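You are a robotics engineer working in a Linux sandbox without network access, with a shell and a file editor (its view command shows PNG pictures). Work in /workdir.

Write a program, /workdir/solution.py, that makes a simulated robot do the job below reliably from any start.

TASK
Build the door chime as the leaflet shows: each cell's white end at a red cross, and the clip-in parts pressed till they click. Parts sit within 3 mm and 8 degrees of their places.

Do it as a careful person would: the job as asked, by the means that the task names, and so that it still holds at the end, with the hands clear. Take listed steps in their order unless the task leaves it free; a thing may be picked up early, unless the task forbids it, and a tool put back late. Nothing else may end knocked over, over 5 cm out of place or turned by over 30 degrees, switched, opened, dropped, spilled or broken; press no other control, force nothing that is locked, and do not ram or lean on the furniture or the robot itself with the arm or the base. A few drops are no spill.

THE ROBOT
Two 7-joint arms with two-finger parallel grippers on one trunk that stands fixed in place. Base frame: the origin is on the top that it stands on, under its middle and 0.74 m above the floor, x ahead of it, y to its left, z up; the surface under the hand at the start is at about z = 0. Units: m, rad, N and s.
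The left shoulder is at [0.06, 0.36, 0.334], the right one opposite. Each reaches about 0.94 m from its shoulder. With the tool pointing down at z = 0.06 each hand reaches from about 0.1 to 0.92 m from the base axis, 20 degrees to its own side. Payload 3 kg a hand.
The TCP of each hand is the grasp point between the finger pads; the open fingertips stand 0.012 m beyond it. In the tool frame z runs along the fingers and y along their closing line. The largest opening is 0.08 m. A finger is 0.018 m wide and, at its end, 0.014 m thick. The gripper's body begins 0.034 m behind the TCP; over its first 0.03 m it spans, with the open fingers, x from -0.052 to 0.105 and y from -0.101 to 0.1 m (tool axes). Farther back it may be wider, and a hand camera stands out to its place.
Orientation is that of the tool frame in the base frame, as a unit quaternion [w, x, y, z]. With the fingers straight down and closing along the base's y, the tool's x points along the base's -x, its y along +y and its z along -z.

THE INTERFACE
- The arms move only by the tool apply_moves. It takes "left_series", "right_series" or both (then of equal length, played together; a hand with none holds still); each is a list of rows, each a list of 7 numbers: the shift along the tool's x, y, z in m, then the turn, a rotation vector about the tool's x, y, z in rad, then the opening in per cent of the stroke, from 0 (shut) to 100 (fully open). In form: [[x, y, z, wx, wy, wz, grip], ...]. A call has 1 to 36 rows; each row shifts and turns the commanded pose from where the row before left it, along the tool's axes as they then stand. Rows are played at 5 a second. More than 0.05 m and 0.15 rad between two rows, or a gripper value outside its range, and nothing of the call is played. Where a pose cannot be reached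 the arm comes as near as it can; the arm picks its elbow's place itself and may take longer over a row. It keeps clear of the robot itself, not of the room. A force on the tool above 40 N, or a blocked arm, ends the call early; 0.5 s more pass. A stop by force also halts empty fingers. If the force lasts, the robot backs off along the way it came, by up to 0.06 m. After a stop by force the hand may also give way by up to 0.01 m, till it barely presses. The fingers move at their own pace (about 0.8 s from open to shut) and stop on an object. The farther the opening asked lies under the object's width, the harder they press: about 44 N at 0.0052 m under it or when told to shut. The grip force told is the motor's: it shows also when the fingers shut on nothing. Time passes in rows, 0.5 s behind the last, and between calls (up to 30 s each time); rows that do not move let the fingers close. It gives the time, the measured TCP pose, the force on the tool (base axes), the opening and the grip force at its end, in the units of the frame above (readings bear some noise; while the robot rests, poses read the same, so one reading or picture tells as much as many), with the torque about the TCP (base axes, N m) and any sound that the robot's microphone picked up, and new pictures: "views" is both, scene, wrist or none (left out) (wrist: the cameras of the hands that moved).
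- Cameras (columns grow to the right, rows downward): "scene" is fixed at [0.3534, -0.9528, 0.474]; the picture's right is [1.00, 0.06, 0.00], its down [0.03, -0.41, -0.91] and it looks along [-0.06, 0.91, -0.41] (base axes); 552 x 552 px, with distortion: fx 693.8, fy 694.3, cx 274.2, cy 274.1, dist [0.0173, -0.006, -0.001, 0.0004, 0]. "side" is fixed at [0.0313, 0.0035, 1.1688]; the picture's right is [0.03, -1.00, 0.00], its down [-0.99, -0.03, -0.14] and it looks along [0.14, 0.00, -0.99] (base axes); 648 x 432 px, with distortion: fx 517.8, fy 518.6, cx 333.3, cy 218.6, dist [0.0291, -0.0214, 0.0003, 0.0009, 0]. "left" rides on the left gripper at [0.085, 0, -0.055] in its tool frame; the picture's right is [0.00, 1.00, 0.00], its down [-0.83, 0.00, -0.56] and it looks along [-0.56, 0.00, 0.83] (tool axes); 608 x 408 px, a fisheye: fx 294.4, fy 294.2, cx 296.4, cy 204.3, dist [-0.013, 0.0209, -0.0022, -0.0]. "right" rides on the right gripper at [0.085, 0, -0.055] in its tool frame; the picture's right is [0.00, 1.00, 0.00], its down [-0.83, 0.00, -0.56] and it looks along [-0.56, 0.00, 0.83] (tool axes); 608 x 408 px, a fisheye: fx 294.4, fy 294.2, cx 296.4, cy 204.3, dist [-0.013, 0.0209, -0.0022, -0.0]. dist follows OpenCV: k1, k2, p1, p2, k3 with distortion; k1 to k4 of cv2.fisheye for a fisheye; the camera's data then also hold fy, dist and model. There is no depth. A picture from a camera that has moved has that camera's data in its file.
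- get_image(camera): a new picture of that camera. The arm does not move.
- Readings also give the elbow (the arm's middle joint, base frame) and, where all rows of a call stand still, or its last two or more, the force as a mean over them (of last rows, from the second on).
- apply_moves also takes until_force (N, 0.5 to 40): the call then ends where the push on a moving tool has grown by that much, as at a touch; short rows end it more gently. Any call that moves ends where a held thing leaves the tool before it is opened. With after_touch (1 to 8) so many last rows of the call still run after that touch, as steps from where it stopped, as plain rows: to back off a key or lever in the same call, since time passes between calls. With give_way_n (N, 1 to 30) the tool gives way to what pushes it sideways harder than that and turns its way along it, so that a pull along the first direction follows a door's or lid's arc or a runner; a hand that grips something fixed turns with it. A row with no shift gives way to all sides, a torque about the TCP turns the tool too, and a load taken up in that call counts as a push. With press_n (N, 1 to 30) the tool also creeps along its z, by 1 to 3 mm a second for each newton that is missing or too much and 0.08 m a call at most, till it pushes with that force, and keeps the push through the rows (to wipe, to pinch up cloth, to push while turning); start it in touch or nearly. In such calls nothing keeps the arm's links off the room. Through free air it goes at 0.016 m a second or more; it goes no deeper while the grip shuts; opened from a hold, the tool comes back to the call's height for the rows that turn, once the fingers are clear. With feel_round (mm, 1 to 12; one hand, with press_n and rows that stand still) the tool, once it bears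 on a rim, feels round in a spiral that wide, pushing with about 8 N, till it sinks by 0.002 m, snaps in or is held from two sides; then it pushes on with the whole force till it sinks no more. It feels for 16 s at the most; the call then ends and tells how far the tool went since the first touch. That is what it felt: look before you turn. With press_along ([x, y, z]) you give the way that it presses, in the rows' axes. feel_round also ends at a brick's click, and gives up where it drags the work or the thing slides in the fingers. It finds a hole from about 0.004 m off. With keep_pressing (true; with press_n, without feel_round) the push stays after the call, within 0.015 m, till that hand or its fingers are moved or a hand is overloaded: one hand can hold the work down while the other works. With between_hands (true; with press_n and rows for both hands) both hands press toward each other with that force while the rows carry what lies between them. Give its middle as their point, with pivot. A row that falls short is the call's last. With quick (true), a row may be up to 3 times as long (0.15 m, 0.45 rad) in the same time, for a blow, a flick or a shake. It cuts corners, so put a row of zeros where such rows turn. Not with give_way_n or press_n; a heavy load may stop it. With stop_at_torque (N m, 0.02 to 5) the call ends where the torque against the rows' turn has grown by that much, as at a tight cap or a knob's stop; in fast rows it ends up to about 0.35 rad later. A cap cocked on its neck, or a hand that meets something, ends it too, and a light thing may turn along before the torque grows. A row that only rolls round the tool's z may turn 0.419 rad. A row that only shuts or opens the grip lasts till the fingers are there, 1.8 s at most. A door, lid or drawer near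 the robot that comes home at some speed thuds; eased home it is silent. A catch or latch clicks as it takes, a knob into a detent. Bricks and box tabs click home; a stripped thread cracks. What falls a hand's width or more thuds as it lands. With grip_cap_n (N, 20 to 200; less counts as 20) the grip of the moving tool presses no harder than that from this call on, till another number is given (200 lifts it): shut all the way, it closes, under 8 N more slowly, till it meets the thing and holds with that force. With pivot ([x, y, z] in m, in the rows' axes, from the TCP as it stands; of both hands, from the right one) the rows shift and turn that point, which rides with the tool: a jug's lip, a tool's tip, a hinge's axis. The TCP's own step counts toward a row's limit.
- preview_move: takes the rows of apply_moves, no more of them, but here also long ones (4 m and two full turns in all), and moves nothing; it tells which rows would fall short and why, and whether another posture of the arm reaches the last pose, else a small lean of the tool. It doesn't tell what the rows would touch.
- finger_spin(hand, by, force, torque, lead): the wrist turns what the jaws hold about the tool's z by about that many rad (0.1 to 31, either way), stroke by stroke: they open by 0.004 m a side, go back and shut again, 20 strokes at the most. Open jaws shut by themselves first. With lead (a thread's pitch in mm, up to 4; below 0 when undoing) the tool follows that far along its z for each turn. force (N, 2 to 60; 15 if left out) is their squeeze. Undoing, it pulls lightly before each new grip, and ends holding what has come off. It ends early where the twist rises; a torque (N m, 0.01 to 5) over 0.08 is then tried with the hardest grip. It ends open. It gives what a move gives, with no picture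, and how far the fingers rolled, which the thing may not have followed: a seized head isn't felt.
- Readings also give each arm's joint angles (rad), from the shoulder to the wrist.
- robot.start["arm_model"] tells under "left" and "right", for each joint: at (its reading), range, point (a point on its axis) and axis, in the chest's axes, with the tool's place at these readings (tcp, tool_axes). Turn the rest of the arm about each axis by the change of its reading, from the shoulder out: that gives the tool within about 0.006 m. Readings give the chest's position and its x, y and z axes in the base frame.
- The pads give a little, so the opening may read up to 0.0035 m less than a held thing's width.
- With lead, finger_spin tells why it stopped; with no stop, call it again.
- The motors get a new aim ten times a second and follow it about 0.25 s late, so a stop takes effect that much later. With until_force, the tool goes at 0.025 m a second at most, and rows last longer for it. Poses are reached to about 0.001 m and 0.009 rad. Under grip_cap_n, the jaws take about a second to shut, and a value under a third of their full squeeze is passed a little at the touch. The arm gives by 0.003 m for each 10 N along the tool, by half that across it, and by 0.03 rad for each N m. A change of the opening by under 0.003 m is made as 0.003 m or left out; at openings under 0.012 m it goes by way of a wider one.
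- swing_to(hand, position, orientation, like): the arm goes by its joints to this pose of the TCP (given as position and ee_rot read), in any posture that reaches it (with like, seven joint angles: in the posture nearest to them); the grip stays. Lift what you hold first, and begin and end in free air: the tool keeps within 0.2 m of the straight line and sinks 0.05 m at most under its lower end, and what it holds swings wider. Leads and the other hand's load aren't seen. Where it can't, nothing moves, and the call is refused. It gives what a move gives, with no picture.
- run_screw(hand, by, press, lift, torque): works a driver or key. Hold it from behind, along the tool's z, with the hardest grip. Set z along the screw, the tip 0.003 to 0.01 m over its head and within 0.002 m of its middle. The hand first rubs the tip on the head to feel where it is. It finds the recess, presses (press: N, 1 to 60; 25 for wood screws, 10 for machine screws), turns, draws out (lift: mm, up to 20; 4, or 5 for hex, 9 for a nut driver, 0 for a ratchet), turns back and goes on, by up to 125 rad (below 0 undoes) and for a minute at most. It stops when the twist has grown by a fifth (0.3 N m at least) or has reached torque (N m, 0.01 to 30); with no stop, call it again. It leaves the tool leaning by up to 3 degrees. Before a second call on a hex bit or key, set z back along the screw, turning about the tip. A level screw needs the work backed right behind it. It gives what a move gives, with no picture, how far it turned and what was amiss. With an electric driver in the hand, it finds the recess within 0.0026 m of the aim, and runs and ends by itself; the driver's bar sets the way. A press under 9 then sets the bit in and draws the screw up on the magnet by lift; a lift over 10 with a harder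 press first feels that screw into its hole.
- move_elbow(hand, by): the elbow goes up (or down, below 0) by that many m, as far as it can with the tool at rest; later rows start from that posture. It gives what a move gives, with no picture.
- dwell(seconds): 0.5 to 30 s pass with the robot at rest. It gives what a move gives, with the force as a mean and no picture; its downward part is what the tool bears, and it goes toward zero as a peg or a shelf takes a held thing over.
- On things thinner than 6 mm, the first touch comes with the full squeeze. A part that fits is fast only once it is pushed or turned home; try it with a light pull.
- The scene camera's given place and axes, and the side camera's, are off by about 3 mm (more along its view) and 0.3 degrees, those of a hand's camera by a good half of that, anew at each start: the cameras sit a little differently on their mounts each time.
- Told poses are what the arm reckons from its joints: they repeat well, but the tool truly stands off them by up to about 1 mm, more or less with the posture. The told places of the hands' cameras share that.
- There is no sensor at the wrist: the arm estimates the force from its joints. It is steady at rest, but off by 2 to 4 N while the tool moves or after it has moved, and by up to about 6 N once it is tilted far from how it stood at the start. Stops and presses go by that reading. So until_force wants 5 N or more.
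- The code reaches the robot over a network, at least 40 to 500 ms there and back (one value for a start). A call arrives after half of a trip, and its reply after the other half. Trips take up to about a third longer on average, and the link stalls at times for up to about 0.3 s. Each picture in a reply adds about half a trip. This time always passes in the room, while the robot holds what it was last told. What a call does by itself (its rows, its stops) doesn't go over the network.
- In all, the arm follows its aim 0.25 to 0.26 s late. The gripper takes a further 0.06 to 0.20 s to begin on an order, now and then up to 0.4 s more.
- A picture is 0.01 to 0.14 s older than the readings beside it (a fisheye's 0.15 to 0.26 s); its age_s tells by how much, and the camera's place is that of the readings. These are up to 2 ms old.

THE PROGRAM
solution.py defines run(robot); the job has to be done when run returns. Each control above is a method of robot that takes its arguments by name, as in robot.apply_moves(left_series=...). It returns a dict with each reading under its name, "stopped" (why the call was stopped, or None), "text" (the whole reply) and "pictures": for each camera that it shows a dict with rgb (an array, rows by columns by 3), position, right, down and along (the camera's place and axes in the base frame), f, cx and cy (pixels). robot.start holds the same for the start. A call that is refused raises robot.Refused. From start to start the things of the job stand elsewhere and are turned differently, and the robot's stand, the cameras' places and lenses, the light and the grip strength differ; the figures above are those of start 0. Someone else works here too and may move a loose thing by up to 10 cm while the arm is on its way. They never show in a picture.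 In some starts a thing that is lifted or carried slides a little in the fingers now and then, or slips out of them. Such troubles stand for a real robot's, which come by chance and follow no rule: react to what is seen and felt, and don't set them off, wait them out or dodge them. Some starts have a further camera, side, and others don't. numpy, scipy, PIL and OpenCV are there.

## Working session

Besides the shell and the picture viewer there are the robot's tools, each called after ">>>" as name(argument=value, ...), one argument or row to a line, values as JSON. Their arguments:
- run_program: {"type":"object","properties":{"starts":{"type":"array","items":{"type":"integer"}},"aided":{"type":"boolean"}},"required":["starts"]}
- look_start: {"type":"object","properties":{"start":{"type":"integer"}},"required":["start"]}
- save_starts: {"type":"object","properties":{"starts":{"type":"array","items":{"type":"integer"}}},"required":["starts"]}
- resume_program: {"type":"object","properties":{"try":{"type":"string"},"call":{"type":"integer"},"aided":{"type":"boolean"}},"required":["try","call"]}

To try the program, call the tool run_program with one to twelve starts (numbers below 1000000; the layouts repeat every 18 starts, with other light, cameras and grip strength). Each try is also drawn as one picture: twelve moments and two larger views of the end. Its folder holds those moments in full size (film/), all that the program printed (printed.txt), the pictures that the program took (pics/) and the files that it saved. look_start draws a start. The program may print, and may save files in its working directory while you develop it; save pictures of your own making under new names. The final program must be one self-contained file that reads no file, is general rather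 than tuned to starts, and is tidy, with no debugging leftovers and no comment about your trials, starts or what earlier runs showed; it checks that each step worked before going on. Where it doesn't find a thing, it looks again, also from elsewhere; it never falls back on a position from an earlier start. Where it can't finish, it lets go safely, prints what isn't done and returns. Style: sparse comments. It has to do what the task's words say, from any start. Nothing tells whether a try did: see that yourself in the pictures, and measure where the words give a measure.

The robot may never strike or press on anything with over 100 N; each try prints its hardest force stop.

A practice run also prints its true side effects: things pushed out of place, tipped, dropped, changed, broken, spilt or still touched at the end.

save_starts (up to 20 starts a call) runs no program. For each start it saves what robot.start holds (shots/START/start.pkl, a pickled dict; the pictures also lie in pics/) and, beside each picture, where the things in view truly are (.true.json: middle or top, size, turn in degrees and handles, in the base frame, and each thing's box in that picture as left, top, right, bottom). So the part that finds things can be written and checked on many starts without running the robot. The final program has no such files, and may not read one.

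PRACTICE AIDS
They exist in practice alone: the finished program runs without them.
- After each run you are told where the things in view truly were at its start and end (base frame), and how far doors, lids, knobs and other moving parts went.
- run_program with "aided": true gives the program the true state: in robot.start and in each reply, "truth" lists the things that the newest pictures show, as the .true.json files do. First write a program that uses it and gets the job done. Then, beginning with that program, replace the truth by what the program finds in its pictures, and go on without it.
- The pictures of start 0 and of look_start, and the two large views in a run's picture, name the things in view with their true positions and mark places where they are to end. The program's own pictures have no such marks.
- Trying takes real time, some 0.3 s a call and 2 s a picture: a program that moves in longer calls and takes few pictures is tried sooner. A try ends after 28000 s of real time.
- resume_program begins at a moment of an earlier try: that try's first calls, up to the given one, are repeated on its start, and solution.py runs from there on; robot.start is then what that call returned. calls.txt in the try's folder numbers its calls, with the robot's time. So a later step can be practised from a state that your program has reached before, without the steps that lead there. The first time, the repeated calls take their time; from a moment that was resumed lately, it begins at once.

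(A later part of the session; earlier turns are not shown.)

```bash
cd /workdir; sed -n 1,300p src/j_work.py
```

```text
# ---------------------------------------------------------------- looking about

CLOSE = ((0.16, 0), (0.21, 0), (0.2, 25), (0.2, -20), (0.22, 50), (0.28, 0), (0.3, 30), (0.3, 55), (0.3, -20), (0.42, 20))
WIDE = ((0.3, 25), (0.3, 0), (0.3, 55), (0.42, 20), (0.45, 0), (0.4, -10))
ACROSS = ((0.22, 0), (0.22, 50), (0.28, 0), (0.3, 55), (0.24, 35), (0.24, -20), (0.3, 20), (0.42, 20))
OVERVIEW = ((0.57, 0.47, 0.46, 10), (0.28, 0.47, 0.41, 34), (0.28, 0.15, 0.41, 34), (0.57, 0.15, 0.46, 10))
NEARLY_STILL = (3 * MM, 3 * MM, 0.5 * MM, FIXED, FIXED, 0.02)


def aimed(point, distance, lean, yaw):
    """The tool's pose at which its camera looks at a point from that distance."""
    axes = yawed(yaw, rot(lean * DEG * EY) @ DOWN)
    return frame(point - axes @ (CAMERA[:3, 3] + distance * CAMERA[:3, 2]), axes)


def heading(tool):
    return np.arctan2(-tool[0, 1], tool[1, 1])


def levelled(kind, pose, like):
    """The pose, lying as flat and as high as the other one."""
    up = up_axis(like)
    axes = Rotation.align_vectors([like[:3, :3] @ up], [pose[:3, :3] @ up])[0].as_matrix() @ pose[:3, :3]
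    return frame(np.r_[apply(pose, kind.centre)[:2], apply(like, kind.centre)[2]] - axes @ kind.centre, axes)


class Scout(Bench):
    """Takes the cameras about and keeps the bench up to date."""

    def park(self, arm):
        if not arm.parked():
            arm.swing_clear(self.room(arm), [arm.parking])

    def allows(self, arm, tool):
        """Whether the robot would let the tool go to a pose close to its body, and above it."""
        self.park(self.other(arm))
        return all("no clear posture" not in arm.preview([shifted(tool, height * EZ)]) for height in (0, RISE))

    def go(self, arm, goal, rise=0.0):
        self.park(self.other(arm))
        return arm.travel(self.room(arm), goal, rise)

    def look(self, point, stances=CLOSE, unlike=(), arms=None, across=None):
        """A view of a point from one of the stances (distance, lean), from another side than the given views.

        across: the frame of a part, across whose length the camera is to look."""
        def fresh(tool, view):
            if across is not None:
                return np.linalg.norm(np.cross(sight_plane(tool @ CAMERA, across), sight_plane(view.pose, across))) > 0.42
            return gap(tool, view.tool)[1] > 1.0 and (len(unlike) > 1 or abs(np.sin(heading(tool) - heading(view.tool))) > 0.6)

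        def outlooks():
            hand = hand_boxes(0.08)
            turns = (0, 30, -30, 60, -60, 90, -90, 135, -135, 180) if across is None else (0, 180, 30, -30, 150, -150, 55, -55, 125, -125)
            for (distance, lean), arm in itertools.product(stances, arms or self.arms_for(point)):
                room, away = self.room(arm, planning=True), point - arm.chain.base[:3, 3]
                handy = np.arctan2(away[1], away[0]) if arm.parked() else heading(arm.pose)
                handy = handy if across is None else heading(across) + np.pi * (np.floor((handy - heading(across)) / np.pi) + 0.5)
                for turn in np.radians(turns):
                    tool = aimed(point, distance, lean, handy + turn)
                    if (all(fresh(tool, view) for view in unlike) and room.tool_gaps(tool[None], hand)[0] > 0.02
                            and entries(room, tool, 0.0, hand, easy=True)):
                        yield arm, tool
                        break
        for arm, tool in itertools.islice(outlooks(), 3):
            with contextlib.suppress(Trouble):
                arm.opening = 0.08
                return self.go(arm, tool)
        raise Trouble("no camera can be brought there")

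    def overview(self, arm, shift):
        """Views of this arm's half of the table from high up."""
        views, side = [], np.sign(arm.chain.base[1, 3])
        for x, y, distance, lean in OVERVIEW:
            with contextlib.suppress(Trouble):
                views.append(self.go(arm, aimed(np.array([x, side * y, 0]) + shift, distance, lean, 0)))
        return views

    def survey(self):
        for arm in self.arms:
            arm.draw_back()
        taken = {arm: [] for arm in self.arms[::-1]}
        for shift in ((0, 0, 0), (-0.04, 0.12, 0), (-0.04, -0.12, 0)):
            for arm in taken:
                taken[arm] += self.overview(arm, shift)
            views = sum(taken.values(), [])
            self.plate, self.leaflet = (find_plate(views), find_leaflet(views)) if views else (None, None)
            if self.plate is not None and self.leaflet is not None:
                break
        else:
            raise Trouble("the back plate or the leaflet is not to be seen")
        for arm in self.arms:
            self.tune(arm)
            for view in taken[arm]:
                view.mount = arm.mount
        leaflet = find_leaflet(views)
        self.leaflet = self.leaflet if leaflet is None else leaflet
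        self.chart_table(views)

    def tune(self, arm):
        """Finds how the camera really sits on this hand."""
        views = []
        for _ in range(3):
            with contextlib.suppress(Trouble):
                views.append(self.look(self.plate[:3, 3], ((0.2, 0), (0.24, 15), (0.28, 0), (0.3, 30)), views, [arm]))
        if len(views) > 1:
            arm.mount, self.plate = calibrate(views, self.plate, self.scene()[1:])

    def follow_plate(self, view, far=False):
        """The plate lies loose on its mat, so it is measured anew, with the parts that sit in it."""
        riders = [(kind.shape, seat) for kind, seat in self.seated if kind not in BARS]
        others = self.scene()[1 + len(riders):]
        for attempt in range(2 + far):
            pose = self.plate if attempt < 2 else find_moved_plate(view, self.plate)
            sigma, reaches = (ON_TABLE, (24, 12, 6, 3, 2)) if attempt else (NEARLY_STILL, (5, 3, 2))
            for _ in range(4):
                last, (pose, quality) = pose, fit([view], PLATE, pose, others, sigma, reaches, riders=riders)
                if gap(last, pose)[0] < MM:
                    break
            note('plate', step_between(self.plate, pose), quality)
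            if quality > 0.4:
                self.plate = frame((*pose[:2, 3], PLATE_TOP), yawed(np.arctan2(pose[1, 0], pose[0, 0])))
                return
        raise Trouble("the back plate is not where it was")

    def look_again(self, place):
        """Takes in what has changed round a place where something went wrong."""
        view = self.look(place * [1, 1, 0], WIDE)
        if np.linalg.norm((place - self.plate[:3, 3])[:2]) < 0.13:
            self.follow_plate(view, far=True)
        self.notice([view], anything=True)

    def search(self, kind, near):
        """Looks for a part: round where it was last seen, then at unknown small things, then all over the table."""
        ring = [near + 0.13 * np.array([np.cos(angle), np.sin(angle), 0]) for angle in YAWS[::4]]
        looks = [(near, WIDE), (near, CLOSE)] + [(place, WIDE) for place in ring]
        looks += [(boxes.centres[0] * [1, 1, 0], CLOSE) for boxes in self.clutter if boxes.halves.max() < 0.06 and self.clearances(boxes.centres)[0] > 0]
        looks += [(self.plate[:3, 3] + (x, y, 0), WIDE) for y in (0, 0.28, 0.52, -0.28, -0.52) for x in (-0.13, 0.08, 0.3)]
        views = []
        for place, stances in looks:
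            with contextlib.suppress(Trouble):
                views.append(self.look(place, stances, views[-1:] if stances is CLOSE else ()))
                self.notice(views[-1:])
                if kind in BARS:
                    self.notice_fallen_bar(views[-1], kind, place)
            if kind not in self.missing():
                return
        self.refuted = []
        raise Trouble(f"no {kind.name} is to be seen")

    def locate(self, view, part):
        """Measures a part that lies about where it was seen last; tells whether it is there."""
        kind = part.kind
        if part.on_edge:
            chart = Chart(part.pose @ inverse(under_top(kind)), 0.125, 0.25 * MM)
            quality, top = find_top([view], kind, chart, np.arange(-3, 3.1, 0.25), self.scene(part), np.abs(chart.offsets[..., 1]) < 0.016)
            pose, found = top @ under_top(kind), quality > 0.3
        else:
            pose, quality = fit([view], kind.shape, part.pose, self.scene(part), ON_TABLE if part.fallen else part.sigma, (8, 4, 2))
            found = quality > 0.5
        note('locate', step_between(part.pose, pose), quality)
        if found:
            part.pose = pose
        return found or part.fallen

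    def inspect_bar(self, part):
        """Measures a bar: in one view if it stands as it stood, else in several views across it. Tells whether it is there."""
        if part.on_edge and part.sigma is ON_TABLE and self.locate(self.look(part.centre, CLOSE[2:]), part):
            return True
        kind, scene, views = part.kind, self.scene(part), []
        best = (0.3, levelled_about(part.centre, part.pose[:3, 0]))
        with contextlib.suppress(Trouble):
            while len(views) < 2 or (len(views) < 4 and best[0] > 0.4):
                views.append(self.look(best[1][:3, 3], ACROSS, views[-2:], across=best[1]))
                best = max(best, spot_bar(views[-1], kind, best[1][:3, 3], scene, self.worth_a_look), key=lambda option: option[0])
                note('bar', best[0], best[1][:3, 3], heading(best[1]) / DEG)
                pose = bar_pose(views, kind, best[1], scene) if len(views) > 1 else None
                if pose is not None:
                    part.pose, part.sigma = pose, ASKEW
                    note('bar pose', part.centre, np.arctan2(*part.pose[1::-1, 0]) / DEG, part.pose[2, 0] / DEG, part.pose[2, 2])
                    return True
        return False

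    def inspect(self, part, views=()):
        """Makes sure how a part lies, or forgets it."""
        views, place, seen = list(views), part.centre, False
        if part.kind in BARS:
            part.checked = part.checked or self.inspect_bar(part)
        while len(views) < 3 and not part.checked and part in self.loose and part.kind not in BARS:
            on_side = part.kind is TERMINAL and abs(part.pose[2, 0]) > 0.9
            try:
                views.append(self.look(place, CLOSE, views, across=levelled_about(place, part.pose[:3, 1]) if on_side else None))
            except Trouble:
                break
            self.notice(views[-1:])
            self.loose = [other for other in self.loose if part not in self.loose or not part.overlaps(other)]
            sighting = self.recognise(views, part.kind.paint, place, part) if part in self.loose else None
            note('inspect', part.kind.name, sighting and (sighting.kind.name, up_axis(sighting.pose), sighting.quality, sighting.match, sighting.lead, sighting.sigma is ASKEW))
            if sighting:
                part.kind, part.pose, part.sigma, seen = sighting.kind, sighting.pose, sighting.sigma, True
                part.checked, place = sighting.lead > 0.04 and len(views) > (sighting.sigma is ASKEW), part.centre
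        part.checked |= seen and part in self.loose
        if part.checked:
            self.clutter = [boxes for boxes in self.clutter if boxes.distances(part.centre[None]).min() > 0]
        else:
            self.loose = [other for other in self.loose if other is not part]
            self.last_seen[part.kind] = place
            self.refuted.append(place)
            raise Trouble(f"the {part.kind.name} is not where it was")


# ---------------------------------------------------------------- the work

IN_FINGERS = (2 * MM, 0.5 * MM, FIXED, FIXED, FIXED, 0.004)
PUSHES = (15, 26, 37, 40)
NEARLY_HOME, ON_RIM = 2.5 * MM, 4.5 * MM
RETRIES = np.array([(0, 0, 0), (0, 0, 0), (0, -0.7, 0), (0, 0.7, 0), (0, -1.3, 0), (0, 1.3, 0), (-1.4, 0, 0), (1.4, 0, 0)]) * MM


class Builder(Scout):
    """Picks, puts and presses."""

    def pick(self, arm, part, grip, exactly=False):
        arm.opening, planned = grip.opening, part.pose
        self.last_aim = (arm, planned @ grip.pose)
        view = self.go(arm, planned @ grip.pose, part.headroom(planned @ grip.pose))
        part.checked = False
        if not self.locate(view, part) or np.dot(gap(planned, part.pose), (1, 0.04)) > 8 * MM:
            raise Trouble(f"the {part.kind.name} is not where it was")
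        if screws_agree([view], part.kind, part.pose, self.scene(part)) < 0:
            self.last_aim = None
            self.inspect(part, [view])
            raise Trouble(f"the {part.kind.name} lies the other way round")
        goal = part.pose @ grip.pose
        to_table = goal[2, 3] < FINGERTIP + MM
        arm.lower(shifted(goal, 4 * MM * EZ * to_table))
        if to_table and gap(arm.pose, goal)[0] < 6.5 * MM:
            arm.glide(line(arm.pose, goal, 0.5 * MM))
        note('at part', step_between(goal, arm.pose))
        if gap(arm.pose, goal)[0] > (4 if to_table else 2.5) * MM:
            raise Trouble(f"the fingers met something on their way to the {part.kind.name}")
        arm.opening, look = 0.0, exactly and part.kind not in BARS
        reply = arm.play([arm.pose], look)
        note('width', arm.width - grip.width)
        widest = grip.width + 2 * MM if self.on_plate(part.centre) else grip.span + 1.5 * MM
        if reply["stopped"] or not grip.least < arm.width < widest:
            arm.rise(part.headroom(arm.pose), grip.opening)
            raise Trouble(f"the fingers did not get the {part.kind.name}")
        self.loose.remove(part)
        arm.held, part.jammed = part, False
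        hold = inverse(part.pose) @ arm.pose
        part.in_hand = part.shown = inverse(squared(part.kind, hold, grip.across) if arm.width < grip.width + 2 * MM else hold)
        if look:
            self.check_hold(part, arm.view(reply), 2 * MM)
        if arm.play(line(arm.pose, shifted(arm.pose, RISE * EZ), 0.03, ease=True))["stopped"]:
            if self.still_holds(arm):
                arm.lower(goal)
                self.let_go(arm, grip.opening)
            raise Trouble(f"the {part.kind.name} did not come along")

    def check_hold(self, part, view, play):
        """Makes sure that the held part shows between the pads where it showed last."""
        pose, quality = fit([view], part.kind.shape, view.tool @ part.in_hand, self.scene(part), IN_FINGERS, (8, 4, 2), view.tool[:3, :3])
        last, part.shown = part.shown, inverse(view.tool) @ pose
        note('hold', step_between(last, part.shown), quality)
        if quality < 0.45 - 0.1 * part.setbacks or gap(last, part.shown)[0] > play + 0.5 * MM * part.setbacks:
            raise Trouble(f"the {part.kind.name} has slid in the fingers")

    def let_go(self, arm, opening, look=False):
        part, arm.held = arm.held, None
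        part.pose = arm.pose @ part.in_hand
        self.loose.append(part)
        return arm.rise(part.headroom(arm.pose), opening, look)

    def carry(self, arm, pose):
        """Brings the held part over a pose, and gives the view there."""
        self.last_aim = (arm, pose @ inverse(arm.held.in_hand))
        return self.go(arm, self.last_aim[1], RISE)

    def put(self, arm, pose, opening):
        part = arm.held
        self.carry(arm, pose)
        goal = pose @ inverse(part.in_hand)
        arm.lower(goal)
        note('put', step_between(goal, arm.pose))
        as_planned = arm.pose[2, 3] - goal[2, 3] < 3 * MM
        if arm.pose[2, 3] - goal[2, 3] > 12 * MM or (part.on_edge and not as_planned):
            raise Trouble(f"the {part.kind.name} met something on its way down")
        self.let_go(arm, opening)
        part.pose, part.sigma, part.checked = levelled(part.kind, part.pose, pose), ON_TABLE, as_planned and not part.fallen

    def hand_over(self, giver, move):
        """The move's arm takes a bar by its faces out of the hand that holds it by its edges."""
        taker, part, kind, side = move.arm, giver.held, giver.held.kind, np.sign(giver.chain.base[1, 3])
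        self.park(taker)
        giver.swing_clear(self.room(giver), [giver.offering])
        hold = frame((0.035, 0, kind.centre[2] - kind.seat_height))
        tool = giver.pose @ frame(apply(part.in_hand, kind.centre), np.c_[-EX, side * EZ, side * EY]) @ hold
```

```bash
cd /workdir; sed -n 301,600p src/j_work.py
```

```text
        taker.opening = 0.03
        taker.travel(self.room(taker), tool @ frame(-0.08 * EZ))
        taker.play(line(taker.pose, tool, 0.005), until_force=10)
        note('taker', step_between(tool, taker.pose))
        if gap(taker.pose, tool)[0] < 2.5 * MM:
            taker.opening = 0.0
            taker.play([taker.pose])
        note('taker', taker.width, giver.width)
        if not 0.5 * MM < taker.width < 5 * MM:
            taker.leave(0.03)
            raise Trouble(f"the {kind.name} did not pass from hand to hand")
        giver.held, taker.held = None, part
        part.in_hand, part.sigma = inverse(frame(kind.centre, move.grip.pose[:3, :3]) @ hold), ASKEW
        giver.leave(0.05)

    def push(self, arm, kind, home, forces, limit):
        """Pushes down ever harder till the part clicks, is down, or proves to stand higher than the limit.

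        home: the tool's pose once all is in. Tells how far above that the tool is."""
        arm.clicked = False
        for force in forces:
            depth = force / 2500
            arm.lower(shifted(home, -depth * EZ), force, depth + 7 * MM if force < PUSHES[-1] else 0.0)
            height = arm.pose[2, 3] - home[2, 3]
            note('push', force, step_between(home, arm.pose), arm.clicked)
            if arm.clicked or not (-3 if kind.clips else 1.2) * MM < height < limit:
                break
        return 0.0 if arm.clicked else height

    def ease_in(self, arm, home, forces):
        """Pushes the held part home, and works it to and fro where it stands on a rim. Tells how far above home it is."""
        kind, across = arm.held.kind, home[:3, 1]
        ways, highest_rim = ([across], 20 * MM) if kind is CELL else ([across, np.cross(across, EZ)], 11 * MM)
        height = self.push(arm, kind, home, forces, NEARLY_HOME)
        for _ in range(2):
            if NEARLY_HOME < height < highest_rim:
                low = shifted(home, (height - 3 * MM) * EZ)
                arm.play([low, low] + [shifted(low, side * 2.5 * MM * way) for way in ways for side in (1, 1, -1, -1, 0, 0)], until_force=30)
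                note('wiggle', step_between(home, arm.pose), arm.clicked)
                height = 0.0 if arm.clicked else self.push(arm, kind, home, forces, NEARLY_HOME)
        return height

    def insert(self, arm, move):
        """Takes the held part down into its seat; tells how far above home it is then."""
        part, kind = arm.held, arm.held.kind
        view = self.carry(arm, shifted(move.pose, kind.let_go * EZ))
        for offset in RETRIES:
            if kind not in BARS:
                self.check_hold(part, view, MM)
            self.follow_plate(view)
            home = self.plate @ move.seat @ inverse(part.in_hand) @ frame(offset)
            if kind.let_go:
                arm.lower(shifted(home, kind.let_go * EZ), 7, 6 * MM)
                note('bar down', step_between(home, arm.pose))
                height = arm.pose[2, 3] - home[2, 3]
            else:
                height = self.ease_in(arm, home, PUSHES[:1 if move.seat[2, 2] < 0.999 else 3])
            if height < max(ON_RIM, kind.let_go + 3 * MM):
                return height
            view = arm.rise(0.02, look=True)
        raise Trouble(f"the {kind.name} does not go into its place")

    def reach_in(self, tools):
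        """Brings shut fingers over one of the tool poses, which are in the plate's frame; gives the arm, and that pose in the room."""
        def approaches():
            hand = hand_boxes(0.0)
            for arm in self.arms_for(self.plate[:3, 3]):
                room = self.room(arm, planning=True)
                for tool in sorted(tools, key=lambda tool: gap(arm.pose, self.plate @ tool)[1]):
                    near = shifted(self.plate @ tool, 3 * MM * EZ)
                    if room.tool_gaps(near[None], hand)[0] > 0.5 * MM and entries(room, near, 0.03, hand):
                        yield arm, tool, near
        for arm, tool, near in itertools.islice(approaches(), 5):
            arm.opening = 0.0
            try:
                view = self.go(arm, near, 0.03)
            except Trouble:
                continue
            self.follow_plate(view)
            return arm, self.plate @ tool
        raise Trouble("no hand gets at the part in the plate")

    def press(self, kind, spot):
        """Presses on a part's top with shut fingers; tells how far above home it is then."""
        arm, tool = self.reach_in([spot @ frame((kind.top + FINGERTIP) * EZ, yawed(yaw, DOWN)) for yaw in YAWS[::3]])
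        height = self.push(arm, kind, tool, PUSHES[:3 + kind.clips], ON_RIM + MM * kind.clips)
        arm.rise(0.03)
        return height

    def nudge(self, kind, seat, side):
        """Pushes one end of a bar, which lies on its stop, back to where it belongs."""
        beyond = (side * (kind.body[0] + 0.024), 0, kind.top - 5 * MM + FINGERTIP)
        arm, tool = self.reach_in([seat @ frame(beyond, yawed(yaw, DOWN)) for yaw in (0, np.pi)])
        arm.lower(tool)
        start = arm.pose
        arm.play(line(start, shifted(tool, -0.0147 * side * (self.plate @ seat)[:3, 0]), 0.002), until_force=7)
        note('nudge', side, step_between(tool, start), step_between(tool, arm.pose))
        arm.glide(line(arm.pose, start))
        arm.rise(0.03)

    def press_home(self, kind, seat):
        """Presses a part, or a bar at both mounts; tells how far from home it is at worst."""
        if kind not in BARS:
            return self.press(kind, seat)
        for _ in range(3):
            heights = {side: self.press(kind, seat @ frame(side * 0.047 * EX)) for side in (1, -1)}
            if max(heights.values()) < NEARLY_HOME:
                break
            self.nudge(kind, seat, max(heights, key=heights.get))
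        return max(heights.values(), key=abs)

    def settle(self, part, place, home=False):
        """Counts a part that stands in its seat as fitted, once it is pressed home; one that owes a click is looked at first."""
        seat = min((place @ twin for twin in part.kind.twins), key=lambda seat: gap(self.plate @ seat, part.pose)[1])
        self.loose.remove(part)
        self.seated.append((part.kind, seat))
        height = 0.0
        for arm in self.arms:
            arm.clicked = home
        try:
            height = 0.0 if home else self.press_home(part.kind, seat)
            if abs(height) > NEARLY_HOME or (part.kind.clips and not part.checked and not any(arm.clicked for arm in self.arms)):
                raise Trouble(f"the {part.kind.name} is not home")
        except Trouble:
            self.seated.pop()
            self.loose.append(part)
            part.pose, part.sigma = self.plate @ seat, ASKEW
            part.checked = part.kind in BARS and height > -NEARLY_HOME and part.setbacks < 3
            part.jammed = height > NEARLY_HOME and not part.checked
            raise

    def in_seat(self, part, place):
        pose, play = self.plate @ place, (15 if part.kind in BARS else 3) * MM
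        offset = (part.centre - apply(pose, part.kind.centre)) * [1, 1, 0.5]
        return np.linalg.norm(offset) < play and turn_between(part.kind, pose, part.pose) < 8 * DEG

    def set_down(self, arm):
        """Puts what the hand holds on the table; if that can't be done well, as gently as it can."""
        part, opening = arm.held, min(arm.width + 0.012, 0.08)
        now = arm.pose @ part.in_hand
        places = Planner(self, part).puts(arm, arm.pose, inverse(part.in_hand), opening, up_axis(now))
        back = [part.pose @ frame(aside * MM * EY) for aside in ((0, 1.5, -1.5, 3, -3) if part.on_edge else (0,))]
        for pose in itertools.chain(back * (part.sigma is ON_TABLE), itertools.islice(places, 0, 30, 12)):
            with contextlib.suppress(Trouble):
                return self.put(arm, pose, opening)
            if not self.still_holds(arm):
                return None
            arm.back_off(self.room(arm), EZ, RISE)
        spot = self.spots(self.room(arm), now[:3, 3])[0]
        with contextlib.suppress(Trouble):
            low = arm.boxes()[1].carried(arm.pose[None]).lowest().min()
            self.go(arm, shifted(arm.pose, (spot - now[:3, 3]) * [1, 1, 0] + (3 * MM - low) * EZ), RISE)
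        arm.lower(shifted(arm.pose, -arm.boxes()[1].carried(arm.pose[None]).lowest().min() * EZ))
        return self.let_go(arm, opening)

    def still_holds(self, arm):
        if arm.held and arm.width < (0.1 if arm.held.kind in BARS else 5) * MM:
            self.last_seen[arm.held.kind], arm.held = arm.pose[:3, 3] * [1, 1, 0], None
        return arm.held is not None

    def free_hands(self):
        """After a trouble: gets each hand off whatever it touches, and empties it."""
        for arm in self.arms:
            if not arm.parked() or arm.held:
                arm.play([arm.pose])
                self.still_holds(arm)
                if arm.pose[2, 3] < 0.09:
                    arm.rise(RISE)
                if self.still_holds(arm):
                    part = arm.held
                    self.set_down(arm)
                    part.checked = False

    def make_room(self, part, place):
        """Takes another part that lies close to that place out of the way."""
        for other in sorted(self.loose, key=lambda other: other.distance(place)):
            if other is not part and other.kind not in BARS and other.distance(place) < 0.1:
                other.checked = False
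                self.inspect(other)
                planner = Planner(self, other)
                planner.spots = [spot for spot in planner.spots if np.linalg.norm(spot - place) > 0.16]
                move = planner.aside()
                if move:
                    self.pick(move.arm, other, move.grip)
                    return self.put(move.arm, move.pose, move.grip.opening)
        part.checked = False
        raise Trouble(f"no way to bring the {part.kind.name} to its place")

    def choose(self, kind, place):
        """The handiest part of that kind, or one that may have been taken for another; failing that, it searches."""
        def candidates():
            return [part for part in self.loose if part.kind is kind or (part.kind.paint == kind.paint and not part.checked)]
        if not candidates() or (kind in self.missing() and kind in self.last_seen):
            try:
                self.search(kind, self.last_seen.setdefault(kind, self.plate[:3, 3]))
            finally:
                del self.last_seen[kind]
        return min(candidates(), key=lambda part: (
            part.kind is not kind, not self.in_seat(part, place), part.setbacks // 3, not part.checked,
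            min(arm.strain(part.centre) + 0.3 * arm.parked() for arm in self.arms)))

    def plan(self, part, place, shunned):
        """The part's next move; where there is none, room is made for one."""
        for avoided, easy in [(shunned, True), (shunned, False), ((), False)][:2 + bool(shunned)]:
            planner = Planner(self, part, avoided, easy)
            move = planner.toward(place)
            if move:
                return move
        return self.make_room(part, part.centre if planner.last_moves else (self.plate @ place)[:3, 3])

    def advance(self, kind, place, shunned):
        """Makes one move toward a step of the leaflet; tells whether the step is done."""
        part = self.choose(kind, place)
        part.setbacks += 1
        self.inspect(part)
        if part.kind is not kind:
            return False
        if self.in_seat(part, place) and not part.jammed:
            self.settle(part, place)
            return True
        beside = [other.kind for other in self.loose if other.distance(part.centre) < (0.04 if part.on_edge else 0.07)]
        if kind is LONG_BAR and SHORT_BAR in beside and part.setbacks % 2:
            self.install(*STEPS[-1])  # The leaflet leaves the order of the bars free.
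            return False
        move = self.plan(part, place, shunned)
        if move is None:
            return False
        note('move', kind.name, move.arm.side, part.centre, up_axis(part.pose), '->', move.pose[:3, 3], up_axis(move.pose), move.seat is not None, move.then is not None)
        self.pick(move.arm, part, move.grip, exactly=move.seat is not None)
        if move.then:
            self.hand_over(move.arm, move.then)
            move = move.then
        if move.seat is None:
            self.put(move.arm, move.pose, move.grip.opening)
            self.put_downs.append(part.centre)
        else:
            height = self.insert(move.arm, move)
            view = self.let_go(move.arm, move.grip.width + 4 * MM, look=kind is CELL)
            if view and not (self.locate(view, part) and self.in_seat(part, place)):
                raise Trouble("the cell does not lie as it should")
            self.settle(part, place, move.arm.clicked if kind.clips else abs(height) < 1.2 * MM)
        part.setbacks -= 1
        return move.seat is not None

    def install(self, kind, place):
        shunned, troubles, self.refuted, self.put_downs = [], 0, [], []
        for _ in range(40):
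            self.last_aim = None
            try:
                if self.advance(kind, place, shunned):
                    return
            except Trouble as trouble:
                print(f"{trouble}; trying again")
                troubles += 1
                if troubles > 14:
                    raise
                aim = self.last_aim
                shunned += [aim] if aim else []
                with contextlib.suppress(Trouble):
                    self.free_hands()
                    if aim and kind not in self.missing():
                        self.look_again(aim[1][:3, 3])
        raise Trouble(f"the {kind.name} does not get to its place")

    def steps_left(self):
        return [(kind, place) for kind, place in STEPS if all(gap(place, seat)[0] > MM for _, seat in self.seated)]

    def withdraw(self):
        with contextlib.suppress(Trouble):
            self.free_hands()
        for arm in self.arms:
            with contextlib.suppress(Trouble):
                self.park(arm)


def run(robot):
    builder = Builder(robot)
    try:
        builder.survey()
        while builder.steps_left():
            builder.install(*builder.steps_left()[0])
        print("The door chime is built.")
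    except Trouble as trouble:
        left = ", ".join(kind.name for kind, _ in builder.steps_left())
        print(f"Stopped, as {trouble}. Not fitted: {left}.")
    builder.withdraw()
```

```bash
cd /workdir; cat rp.py; cat exp/log.py; cat lb.sh; ls runs | tail -30
```

```text
"""rebuild the bench of a real run at view n"""
from dev import *
import types,sys,time
st=pickle.load(open('shots/0/start.pkl','rb'))
def rebuild(d,n):
    b=Builder(types.SimpleNamespace(start=st))
    views=[loadv(f'{d}/v{i:03d}.pkl') for i in range(8)]
    v14=loadv(f'{d}/v014.pkl'); b.plate,b.leaflet=v14.d['plate'],v14.d['leaflet']
    for a in b.arms: a.angles=a.parking; a.pose=a.chain.links(a.parking)[7]
    b.chart_table(views)
    v=loadv(f'{d}/v{n:03d}.pkl'); b.plate=v.d['plate']
    b.loose=[Part(KINDS[k],p) for k,p in v.d['loose']]; b.seated=[(KINDS[k],s) for k,s in v.d['seated']]
    b.allows=lambda arm,tool: hand_boxes(.03).carried(np.array([tool,shifted(tool,.05*EZ)])).gaps(TRUNK).min()>.02
    return b
if __name__=='__main__':
    b=rebuild(sys.argv[1],int(sys.argv[2]))
    for p in b.loose: print(p.kind.name,(p.centre*1e3).round(),up_axis(p.pose),np.arctan2(p.pose[1,0],p.pose[0,0])/DEG)
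    for c in b.clutter: print('clutter',c.centres*1e3,c.halves*1e3)
    kind,place=b.steps_left()[0]; part=[p for p in b.loose if p.kind is kind][0]; part.checked=True
    for easy in (True,False):
        t=time.process_time(); pl=Planner(b,part,easy=easy); m=pl.toward(place)
        print('spots',[(s[:2]*1e3).round().tolist() for s in pl.spots])
        print(easy,m and (m.arm.side,m.pose[:3,3]*1e3,m.seat is not None),'seatings',[(x.arm.side,x.grip.across) for x in pl.last_moves],len(pl.reached),sum(pl.reached.values()),time.process_time()-t)


import pickle, time, os
np.set_printoptions(precision=2, suppress=True, linewidth=200)
_log = open('log.txt', 'w', buffering=1); _clock = [0.0]; _count = [0]; _t0 = time.time(); B = [None]
def _show(a):
    if isinstance(a, np.ndarray) and a.shape == (6,): return '[%s mm | %s deg]' % (' '.join('%.1f' % v for v in a[:3] * 1e3), ' '.join('%.1f' % v for v in a[3:] / DEG))
    if isinstance(a, np.ndarray) and a.shape == (3,): return '(%s)' % ' '.join('%.0f' % v for v in a) if np.abs(a).sum() == 1 else '(%s mm)' % ' '.join('%.1f' % v for v in a * 1e3)
    if isinstance(a, (float, np.floating)): return '%.3g' % a
    if isinstance(a, tuple): return '<' + ' '.join(map(_show, a)) + '>'
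    return str(a)
def note(*a):
    print('%6.1f' % _clock[0], *map(_show, a), file=_log)
_print = print
def print(*a, **k):
    _print(*a, **k)
    if 'file' not in k: note('PRINT', *a)
_snap = Arm.view
def _view(self, reply):
    view = _snap(self, reply); b = B[0]
    if not os.environ.get('NOSAVE'):
      with open('v%03d.pkl' % _count[0], 'wb') as f:
        pickle.dump(dict(image=view.image.clip(0, 255).astype(np.uint8), focal=view.focal, centre=view.centre, dist=view.dist, tool=view.tool, tcp=self.pose, angles=self.angles, mount=view.mount, width=self.width, side=self.side,
                         held=self.held and (self.held.kind.name, self.held.in_hand), plate=b.plate, loose=[(p.kind.name, p.pose) for p in b.loose], seated=[(k.name, s) for k, s in b.seated], leaflet=b.leaflet), f)
    note('  [v%03d] %s real %.0f cpu %.0f' % (_count[0], self.side, time.time() - _t0, time.process_time())); _count[0] += 1
    return view
Arm.view = _view
_take = Arm.take
def _taken(self, reply):
    _clock[0] = reply['clock']
    if reply.get('stopped') or reply.get('heard'):
        note('   stop:', reply.get('stopped'), '| heard:', reply.get('heard'), '| F', np.array(reply[self.side + '_ft_force']).round(1).tolist(), 'z %.1f w %.1f' % (reply[self.side + '_position'][2] * 1e3, reply[self.side + '_width'] * 1e3))
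    return _take(self, reply)
Arm.take = _taken
_init = Bench.__init__
def _made(self, robot):
    B[0] = self; _init(self, robot)
Bench.__init__ = _made
def _logged(cls, name):
    inner = getattr(cls, name)
    def outer(self, *a, **k):
        t = time.process_time()
        try:
            result = inner(self, *a, **k)
        except Trouble as trouble:
            note('    !', name, 'raised', trouble); raise
        if time.process_time() - t > 3 and cls is Planner or name in ('swing',): note('    .', name, getattr(self, 'side', ''), 'cpu', time.process_time() - t, result is not False)
        return result
    setattr(cls, name, outer)
for _c, _n in ((Arm, 'swing_clear'), (Arm, 'travel'), (Planner, 'toward'), (Scout, 'look'), (Scout, 'search'), (Builder, 'set_down')): _logged(_c, _n)
_sc = Arm.swing_clear
def _swing_clear(self, room, goals):
    state = dict(side=self.side, angles=self.angles, pose=self.pose, room=room, goals=goals, boxes=self.boxes())
    try:
        return _sc(self, room, goals)
    except Trouble:
        state['room'] = dict(detail=vars(room.detail), bulk=vars(room.bulk), other=room.other); state['boxes'] = [vars(b) for b in state['boxes']]
        pickle.dump(state, open('noway%04d.pkl' % _clock[0], 'wb')); note('    noway goals', len(goals), self.angles.round(2).tolist(), self.pose[:3, 3]); raise
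Arm.swing_clear = _swing_clear
#!/bin/bash
# lb.sh RUN from to
grep -v "\. swing\|refused\|! travel\|! swing\|truth" runs/$1/log.txt | awk -v a=${2:-0} -v b=${3:-9999} '$1>=a && $1<=b' | sed -e 's/; the commanded[^[]*//' -e 's/stop: stopped in row \([0-9]*\) ([a-z]* hand):/stop r\1/' -e 's/ real [0-9]* cpu [0-9]*//' -e 's/the force on the tool //' | awk '/\[v[0-9]+\]/{v=$2 substr($3,1,1); next}{print $0, v; v=""}' | cut -c1-${W:-150}
026_start108
026_start109
026_start110
026_start111
026_start112
026_start113
027_start114
027_start115
027_start116
027_start117
027_start118
027_start119
027_start120
027_start121
027_start122
027_start123
027_start124
027_start125
028_start126
028_start127
028_start128
028_start129
028_start130
028_start131
028_start132
028_start133
028_start134
028_start135
028_start136
028_start137
```

```bash
cd /workdir; grep -n "move bar mount\|fall short\|no clear\|trying again\|at part" runs/028_start129/log.txt | cut -c1-420 | tail -40
```

```text
198: 566.2 PRINT the long resonator did not come along; trying again
205: 595.1 at part [0.6 -0.4 -0.9 mm | -0.1 0.1 0.1 deg]
212: 615.1 at part [-0.3 -0.3 -0.3 mm | 0.1 -0.0 -0.1 deg]
220: 649.6 at part [-0.7 -0.2 -0.1 mm | -0.1 0.1 0.2 deg]
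232: 671.8 at part [-0.3 -0.1 0.1 mm | 0.2 -0.2 -0.0 deg]
239: 699.6 at part [-1.2 -0.4 0.3 mm | 0.1 0.2 0.1 deg]
246: 722.8 at part [0.6 0.3 0.7 mm | -0.1 -0.1 0.0 deg]
262: 747.1 move bar mount left (490.6 179.7 8.0 mm) (1 0 0) -> (324.2 -230.0 8.0 mm) (1 0 0) False False
265: 756.3 at part [-0.4 -0.1 0.2 mm | 0.0 0.3 -0.1 deg]
269: 769.3 move bar mount right (329.8 -240.1 8.0 mm) (1 0 0) -> (330.0 -240.0 0.0 mm) (0 0 1) False False
272: 787.9 at part [-0.3 0.3 1.1 mm | 0.5 0.0 0.1 deg]
277: 802.9 move bar mount left (329.2 -239.2 11.5 mm) (0 0 1) -> (293.0 -33.6 7.0 mm) (0 0 1) True False
280: 820.1 at part [-0.4 -0.1 -0.1 mm | 0.2 0.4 -0.1 deg]
291: 839.1 move bar mount left (491.2 91.4 8.0 mm) (1 0 0) -> (318.5 -260.0 8.0 mm) (1 0 0) False False
294: 845.2 at part [-0.2 0.2 -0.3 mm | -0.5 0.1 -0.2 deg]
299: 858.8 move bar mount right (330.3 -260.2 8.0 mm) (1 0 0) -> (330.0 -260.0 0.0 mm) (0 0 1) False False
302: 877.4 at part [0.4 0.3 -0.2 mm | 0.3 -0.2 -0.2 deg]
306: 891.5 move bar mount left (329.8 -260.2 11.5 mm) (0 0 1) -> (295.2 76.0 7.0 mm) (0 0 1) True False
309: 916.1 at part [-0.1 -0.0 -0.3 mm | -0.1 -0.0 0.2 deg]
327: 956.9 move bar mount right (252.9 226.5 8.0 mm) (1 0 0) -> (330.0 -260.0 0.0 mm) (0 0 1) False False
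330: 963.4 at part [-1.0 -0.9 -0.9 mm | -0.3 0.4 0.2 deg]
335: 977.5 move bar mount left (330.0 -260.9 11.5 mm) (0 0 1) -> (393.6 -28.4 7.0 mm) (0 0 1) True False
338: 995.5 at part [0.1 0.5 -0.1 mm | 0.2 -0.3 -0.1 deg]
352:1040.9 PRINT no way to bring the bar mount to its place; trying again
355:1074.8 PRINT no way to bring the bar mount to its place; trying again
358:1107.8 PRINT no way to bring the bar mount to its place; trying again
361:1139.3 PRINT no way to bring the bar mount to its place; trying again
364:1175.6 PRINT no way to bring the bar mount to its place; trying again
367:1208.9 PRINT no way to bring the bar mount to its place; trying again
370:1243.4 PRINT no way to bring the bar mount to its place; trying again
373:1277.7 PRINT no way to bring the bar mount to its place; trying again
376:1311.1 PRINT no way to bring the bar mount to its place; trying again
379:1347.9 PRINT no way to bring the bar mount to its place; trying again
383:1382.3 PRINT no way to bring the bar mount to its place; trying again
387:1417.7 PRINT no way to bring the bar mount to its place; trying again
390:1454.2 move bar mount right (125.1 261.7 8.0 mm) (1 0 0) -> (335.7 -270.0 8.0 mm) (1 0 0) False False
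393:1470.9 at part [1.0 -0.9 43.7 mm | -0.2 -0.1 -0.4 deg]
394:1470.9 PRINT the fingers met something on their way to the bar mount; trying again
400:1500.4 PRINT no way to bring the bar mount to its place; trying again
405:1554.0 PRINT no way to bring the bar mount to its place; trying again
```

```bash
cd /workdir; ls runs/028_start129 | grep -v "^v" ; sed -n '1,3p' runs/028_start129/calls.txt | cut -c1-400; grep -n "preview" runs/028_start129/calls.txt | sed -n '1,6p;60,64p' | cut -c1-600; wc -l runs/028_start129/calls.txt; tail -5 runs/028_start129/calls.txt | cut -c1-400
```

```text
calls.txt
film
film.png
log.txt
pics
printed.txt
solution.py
1 3.1 s apply_moves
2 5.9 s apply_moves
3 7.6 s swing_to
24:24 102.8 s preview_move
26:26 109.8 s preview_move
39:39 141.1 s preview_move
335:335 1022.1 s preview_move
341:341 1041.2 s preview_move
342:342 1041.5 s preview_move
401:401 1076.7 s preview_move
402:402 1077.0 s preview_move
403:403 1077.3 s preview_move
404:404 1077.6 s preview_move
405:405 1078.0 s preview_move
1185 runs/028_start129/calls.txt
1181 1582.9 s preview_move
1182 1583.3 s preview_move
1183 1583.6 s preview_move
1184 1584.0 s preview_move
1185 1585.0 s preview_move
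```

```bash
cd /workdir; ls runs | awk -F start '{ if ($2 % 18 == 3) print }'; for d in runs/022_start57 runs/025_start111 runs/026_start111 runs/025_start93; do echo $d; grep -h "move bar mount.* (1[0-9][0-9]\.[0-9] 2" -A8 $d/log.txt | cut -c1-220 | head -50; done
```

```text
003_start3
005_start3
006_start3
007_start3
008_start3
009_start3
010_start3
017_start39
018_start3
019_start3
021_start3
022_start57
024_start93
025_start111
026_start111
028_start129
runs/022_start57
 789.2 move bar mount right (128.1 261.0 8.0 mm) (1 0 0) -> (475.7 -470.0 8.0 mm) (1 0 0) False
 798.7   [v105] right real 4408 cpu 105
 798.7 locate [-0.5 -1.9 -0.0 mm | -0.0 -0.0 -2.1 deg] 0.827
 802.3 at part [-0.8 -0.7 0.8 mm | 0.0 0.2 0.1 deg]
 803.5 width -0.0014
 809.2   [v106] right real 4472 cpu 105
 811.9    stop: stopped in row 11 (right hand): the force on the tool changed by as much as was asked; the commanded pose now lies on the row's line, as far along as the tool got | heard: None | F [-0.4, 0.5, -1.8] z 31.
 811.9 put [0.5 0.3 11.1 mm | -0.1 -0.0 0.2 deg]
 815.3   [v107] right real 4513 cpu 105
runs/025_start111
 768.2 move bar mount right (126.4 260.8 8.0 mm) (1 0 0) -> (475.7 -470.0 8.0 mm) (1 0 0) False False
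 784.4   [v092] right real 2768 cpu 94
 784.4 locate [-1.1 -0.8 -0.0 mm | -0.0 -0.0 -2.0 deg] 0.922
 786.1 at part [1.1 0.0 41.7 mm | 0.0 -0.1 0.9 deg]
 786.1 PRINT the fingers met something on their way to the bar mount; trying again
 793.5   [v093] right real 2794 cpu 94
 812.7   [v094] left real 2855 cpu 102
 812.7 inspect bar mount <bar mount (1 0 0) 0.952 0.175 0.154 False>
 812.7 move bar mount left (489.9 91.1 8.0 mm) (1 0 0) -> (438.5 540.0 8.0 mm) (1 0 0) False False
--
1024.8 move bar mount right (125.9 260.9 8.0 mm) (1 0 0) -> (475.7 -470.0 8.0 mm) (1 0 0) False False
1042.8   [v112] right real 3813 cpu 117
1042.8 locate [-0.1 -0.4 -0.0 mm | -0.0 -0.0 -0.3 deg] 0.948
1046.3 at part [0.2 -0.5 0.8 mm | -0.2 0.3 0.1 deg]
1047.7 width -0.0017
1057.8   [v113] right real 3876 cpu 117
1061.2    stop: stopped in row 11 (right hand): the force on the tool changed by as much as was asked; the commanded pose now lies on the row's line, as far along as the tool got | heard: None | F [-2.4, -0.5, 1.0] z 22.
1061.2 put [-0.2 -0.8 2.5 mm | 0.2 -0.1 -0.1 deg]
1063.1 move bar mount right (469.8 -460.7 8.0 mm) (1 0 0) -> (470.0 -480.0 0.0 mm) (0 0 1) False False
runs/026_start111
runs/025_start93grep: runs/025_start93/log.txt: No such file or directory
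```

```bash
cd /workdir; sed -n 346,400p runs/028_start129/log.txt | cut -c1-600; grep -h "preview" runs/02[2-8]*/log.txt | cut -c1-500 | head -20
```

```text
1008.3 push 15 [0.7 -0.6 2.3 mm | 0.3 -0.1 0.0 deg] False
1010.9    stop: stopped in row 9 (left hand): the force on the tool changed by as much as was asked; the commanded pose now lies on the row's line, as far along as the tool got | heard: snap | F [-0.7, 3.7, 2.9] z 29.2 w 15.6
1010.9 push 26 [-0.2 1.4 1.0 mm | -0.2 0.2 0.0 deg] True
1028.5   [v101] right real 3344 cpu 121
1028.5 inspect bar mount <bar mount (1 0 0) 1 0.242 0.131 False>
1028.5     . toward  cpu 3.87 True
1040.9 PRINT no way to bring the bar mount to its place; trying again
1063.9   [v102] right real 3464 cpu 128
1063.9 inspect bar mount <bar mount (1 0 0) 1 0.243 0.123 False>
1074.8 PRINT no way to bring the bar mount to its place; trying again
1096.9   [v103] right real 3608 cpu 132
1096.9 inspect bar mount <bar mount (1 0 0) 0.978 0.247 0.136 False>
1107.8 PRINT no way to bring the bar mount to its place; trying again
1129.9   [v104] right real 3757 cpu 136
1129.9 inspect bar mount <bar mount (1 0 0) 1 0.254 0.138 False>
1139.3 PRINT no way to bring the bar mount to its place; trying again
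1163.6   [v105] right real 3918 cpu 139
1163.6 inspect bar mount <bar mount (1 0 0) 1 0.24 0.101 False>
1175.6 PRINT no way to bring the bar mount to its place; trying again
1198.3   [v106] right real 4107 cpu 143
1198.3 inspect bar mount <bar mount (1 0 0) 1 0.25 0.151 False>
1208.9 PRINT no way to bring the bar mount to its place; trying again
1233.3   [v107] right real 4297 cpu 147
1233.3 inspect bar mount <bar mount (1 0 0) 1 0.253 0.123 False>
1243.4 PRINT no way to bring the bar mount to its place; trying again
1268.1   [v108] right real 4458 cpu 152
1268.1 inspect bar mount <bar mount (1 0 0) 1 0.251 0.142 False>
1277.7 PRINT no way to bring the bar mount to its place; trying again
1301.2   [v109] right real 4631 cpu 157
1301.2 inspect bar mount <bar mount (1 0 0) 0.978 0.241 0.12 False>
1311.1 PRINT no way to bring the bar mount to its place; trying again
1335.4   [v110] right real 4757 cpu 162
1335.4 inspect bar mount <bar mount (1 0 0) 0.978 0.25 0.13 False>
1347.9 PRINT no way to bring the bar mount to its place; trying again
1371.2   [v111] right real 4894 cpu 166
1371.2 inspect bar mount <bar mount (1 0 0) 1 0.249 0.135 False>
1382.3     . toward  cpu 3.06 True
1382.3 PRINT no way to bring the bar mount to its place; trying again
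1406.1   [v112] right real 5025 cpu 171
1406.1 inspect bar mount <bar mount (1 0 0) 1 0.246 0.12 False>
1417.7     . toward  cpu 3.04 True
1417.7 PRINT no way to bring the bar mount to its place; trying again
1442.5   [v113] right real 5161 cpu 177
1442.5 inspect bar mount <bar mount (1 0 0) 1 0.244 0.119 False>
1454.2 move bar mount right (125.1 261.7 8.0 mm) (1 0 0) -> (335.7 -270.0 8.0 mm) (1 0 0) False False
1469.5   [v114] right real 5245 cpu 180
1469.5 locate [0.7 -0.2 -0.0 mm | -0.0 -0.0 0.1 deg] 0.876
1470.9 at part [1.0 -0.9 43.7 mm | -0.2 -0.1 -0.4 deg]
1470.9 PRINT the fingers met something on their way to the bar mount; trying again
1478.2   [v115] right real 5269 cpu 181
1490.1   [v116] right real 5324 cpu 188
1490.1 inspect bar mount <bar mount (1 0 0) 0.958 0.256 0.112 False>
1500.4     . toward  cpu 3.44 True
1500.4     . toward  cpu 3.37 True
1500.4 PRINT no way to bring the bar mount to its place; trying again
 160.1    preview left hand would fall short: row 21 (row 21: the arm would meet the other arm; short by 0.007 m and 0.017 rad; no clear posture reaches the last pose from here; it does with the tool turned by [-0.192, -0.157, 0.087] rad about the base axes)
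1031.6    preview right hand would fall short: row 9, 10, 11, 12, 13, 14 (row 9: the arm would meet the robot's body; short by 0.009 m and 0.279 rad; another posture of the arm reaches the last pose)
1031.6    preview right hand would fall short: row 18, 19, 20, 21, 22, 23, 24, 25, 30 (row 18: the arm would meet the robot's body; short by 0.002 m and 0.052 rad; another posture of the arm reaches the last pose)
1031.6    preview right hand would fall short: row 9, 10, 11, 12, 13, 14 (row 9: the arm would meet the robot's body; short by 0.015 m and 0.279 rad; another posture of the arm reaches the last pose)
 442.4    preview left hand would fall short: row 22 (row 22: the arm would meet the other arm; short by 0.008 m and 0.035 rad; another posture of the arm reaches the last pose)
 442.4    preview left hand would fall short: row 22 (row 22: the arm would meet the other arm; short by 0.006 m and 0.017 rad; another posture of the arm reaches the last pose)
 523.0    preview left hand would fall short: row 9 (row 9: the arm would meet the other arm; short by 0.008 m and 0.035 rad; no clear posture reaches the last pose from here; it does with the tool turned by [-0.227, 0.087, 0.105] rad about the base axes)
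 523.0    preview left hand would fall short: row 19 (row 19: the arm would meet the other arm; short by 0.011 m and 0.035 rad; no clear posture reaches the last pose from here; it does with the tool turned by [-0.227, 0.087, 0.105] rad about the base axes)
 523.0    preview left hand would fall short: row 11 (row 11: the arm would meet the other arm; short by 0.019 m and 0.052 rad; no clear posture reaches the last pose from here; it does with the tool turned by [-0.227, 0.087, 0.105] rad about the base axes)
 523.0    preview left hand would fall short: row 16 (row 16: the arm would meet the other arm; short by 0.016 m and 0.035 rad; no clear posture reaches the last pose from here; it does with the tool turned by [-0.227, 0.087, 0.105] rad about the base axes)
 523.0    preview left hand would fall short: row 17 (row 17: the arm would meet the other arm; short by 0.011 m and 0.035 rad; no clear posture reaches the last pose from here; it does with the tool turned by [-0.227, 0.087, 0.105] rad about the base axes)
 564.1    preview left hand would fall short: row 11, 12, 13, 14, 15, 16, 17, 18, 19, 20, 21, 22, 23, 24 (row 11: the arm would meet the robot's body; short by 0.002 m and 0.087 rad; another posture of the arm reaches the last pose)
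 855.8    preview right hand would fall short: row 8, 9, 10, 11, 12, 13, 14 (row 8: the arm would meet the robot's body; short by 0.005 m and 0.14 rad; another posture of the arm reaches the last pose)
 855.8    preview right hand would fall short: row 17, 18, 19, 20, 21, 22, 23, 24, 29 (row 17: the arm would meet the robot's body; short by 0.004 m and 0.122 rad; another posture of the arm reaches the last pose)
 855.8    preview right hand would fall short: row 8, 9, 10, 11, 12, 13, 14 (row 8: the arm would meet the robot's body; short by 0.005 m and 0.122 rad; another posture of the arm reaches the last pose)
```

```bash
cd /workdir; ls exp; grep -l preview exp/*; grep -n "no clear\|def preview" -A3 fake.py | head -60
```

```text
c_xchart_signfree.py
common.py
deaf.py
e1.py
e10.py
e11.py
e12.py
e13.py
e14.py
e2.py
e3.py
e4.py
e5.py
e6.py
e7.py
e8.py
e9.py
flip.py
log.py
sub.py
t3.py
exp/e8.py
exp/e9.py
210:    def preview_move(r,**kw):
211-        S=r.S; r.begin(); (key,rows),=kw.items(); k=key[:-7]; assert len(rows)<=36; T=r.tool(k); q=r.q[k][None]; ok=True
212-        for row in np.array(rows):
213-            G=T@S.frame(row[:3],S.rot(row[3:6]))
--
218:        return dict(text='every row is in reach' if ok else 'would fall short: '+('another posture' if len(q) and r.clear(k,q).any() else 'no clear posture'))
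219-    def get_image(r,camera):
220-        r.begin(); r.st['clock']+=.4; r.st['pictures']={camera:r.picture(camera)}; return r.rep(camera)
221-    def swing_to(r,hand,like,**kw):
```

```bash
cd /workdir; cat > exp/e15.py <<'EOF'


def run(robot):
    b = Builder(robot)
    for arm in b.arms:
        arm.draw_back()
    for arm in b.arms:
        b.park(arm)
    base = np.array([0.06, 0.36, 0])
    out = []
    for arm in b.arms[::-1]:
        b.park(b.other(arm))
        arm.opening = 0.03
        arm.play([arm.pose])
        for az in (-56, -15):
            radial = np.array([np.cos(az * DEG), np.sin(az * DEG), 0]); tang = np.cross(EZ, radial)
            for closing, name in ((tang, 't+'), (-tang, 't-'), (radial, 'r+')):
                for lean in ((0, 20, 35, 52, 65) if name[0] == 't' else (0, 18, 35)):
                    back = np.cos(lean * DEG) * EZ + np.sin(lean * DEG) * radial
                    cl = closing if name[0] == 't' else np.cross(tang, back)
                    axes = tool_axes(cl, back)
                    res = []
                    for z in (0.018, 0.068):
                        lo, hi, why = 0.07, 0.262, ''
                        for _ in range(7):
                            r = (lo + hi) / 2
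                            text = arm.preview([frame(base + r * radial + z * EZ, axes)])
                            if 'no clear posture' in text or 'fall short' in text and 'another posture' not in text:
                                lo, why = r, text
                            else:
                                hi = r
                        tool = frame(base + hi * radial + z * EZ, axes)
                        g = hand_boxes(0.03).carried(tool[None]).gaps(TRUNK)
                        res.append('z%.0f r %.1f gap %.1f box %d' % (z * 1e3, hi * 1e3, g.min() * 1e3, g.argmin()))
                        out.append((arm.side, az, name, lean, z, hi, tool, why))
                    print(arm.side, az, name, lean, 'camera up' if axes[2, 0] > 0.01 else 'camera down' if axes[2, 0] < -0.01 else 'cam %.0f' % (axes[:, 0] @ radial), res, why[24:120])
    pickle.dump(out, open('out.pkl', 'wb'))
EOF
./build.sh exp/log.py exp/e15.py
```

```text
2509 solution.py
```

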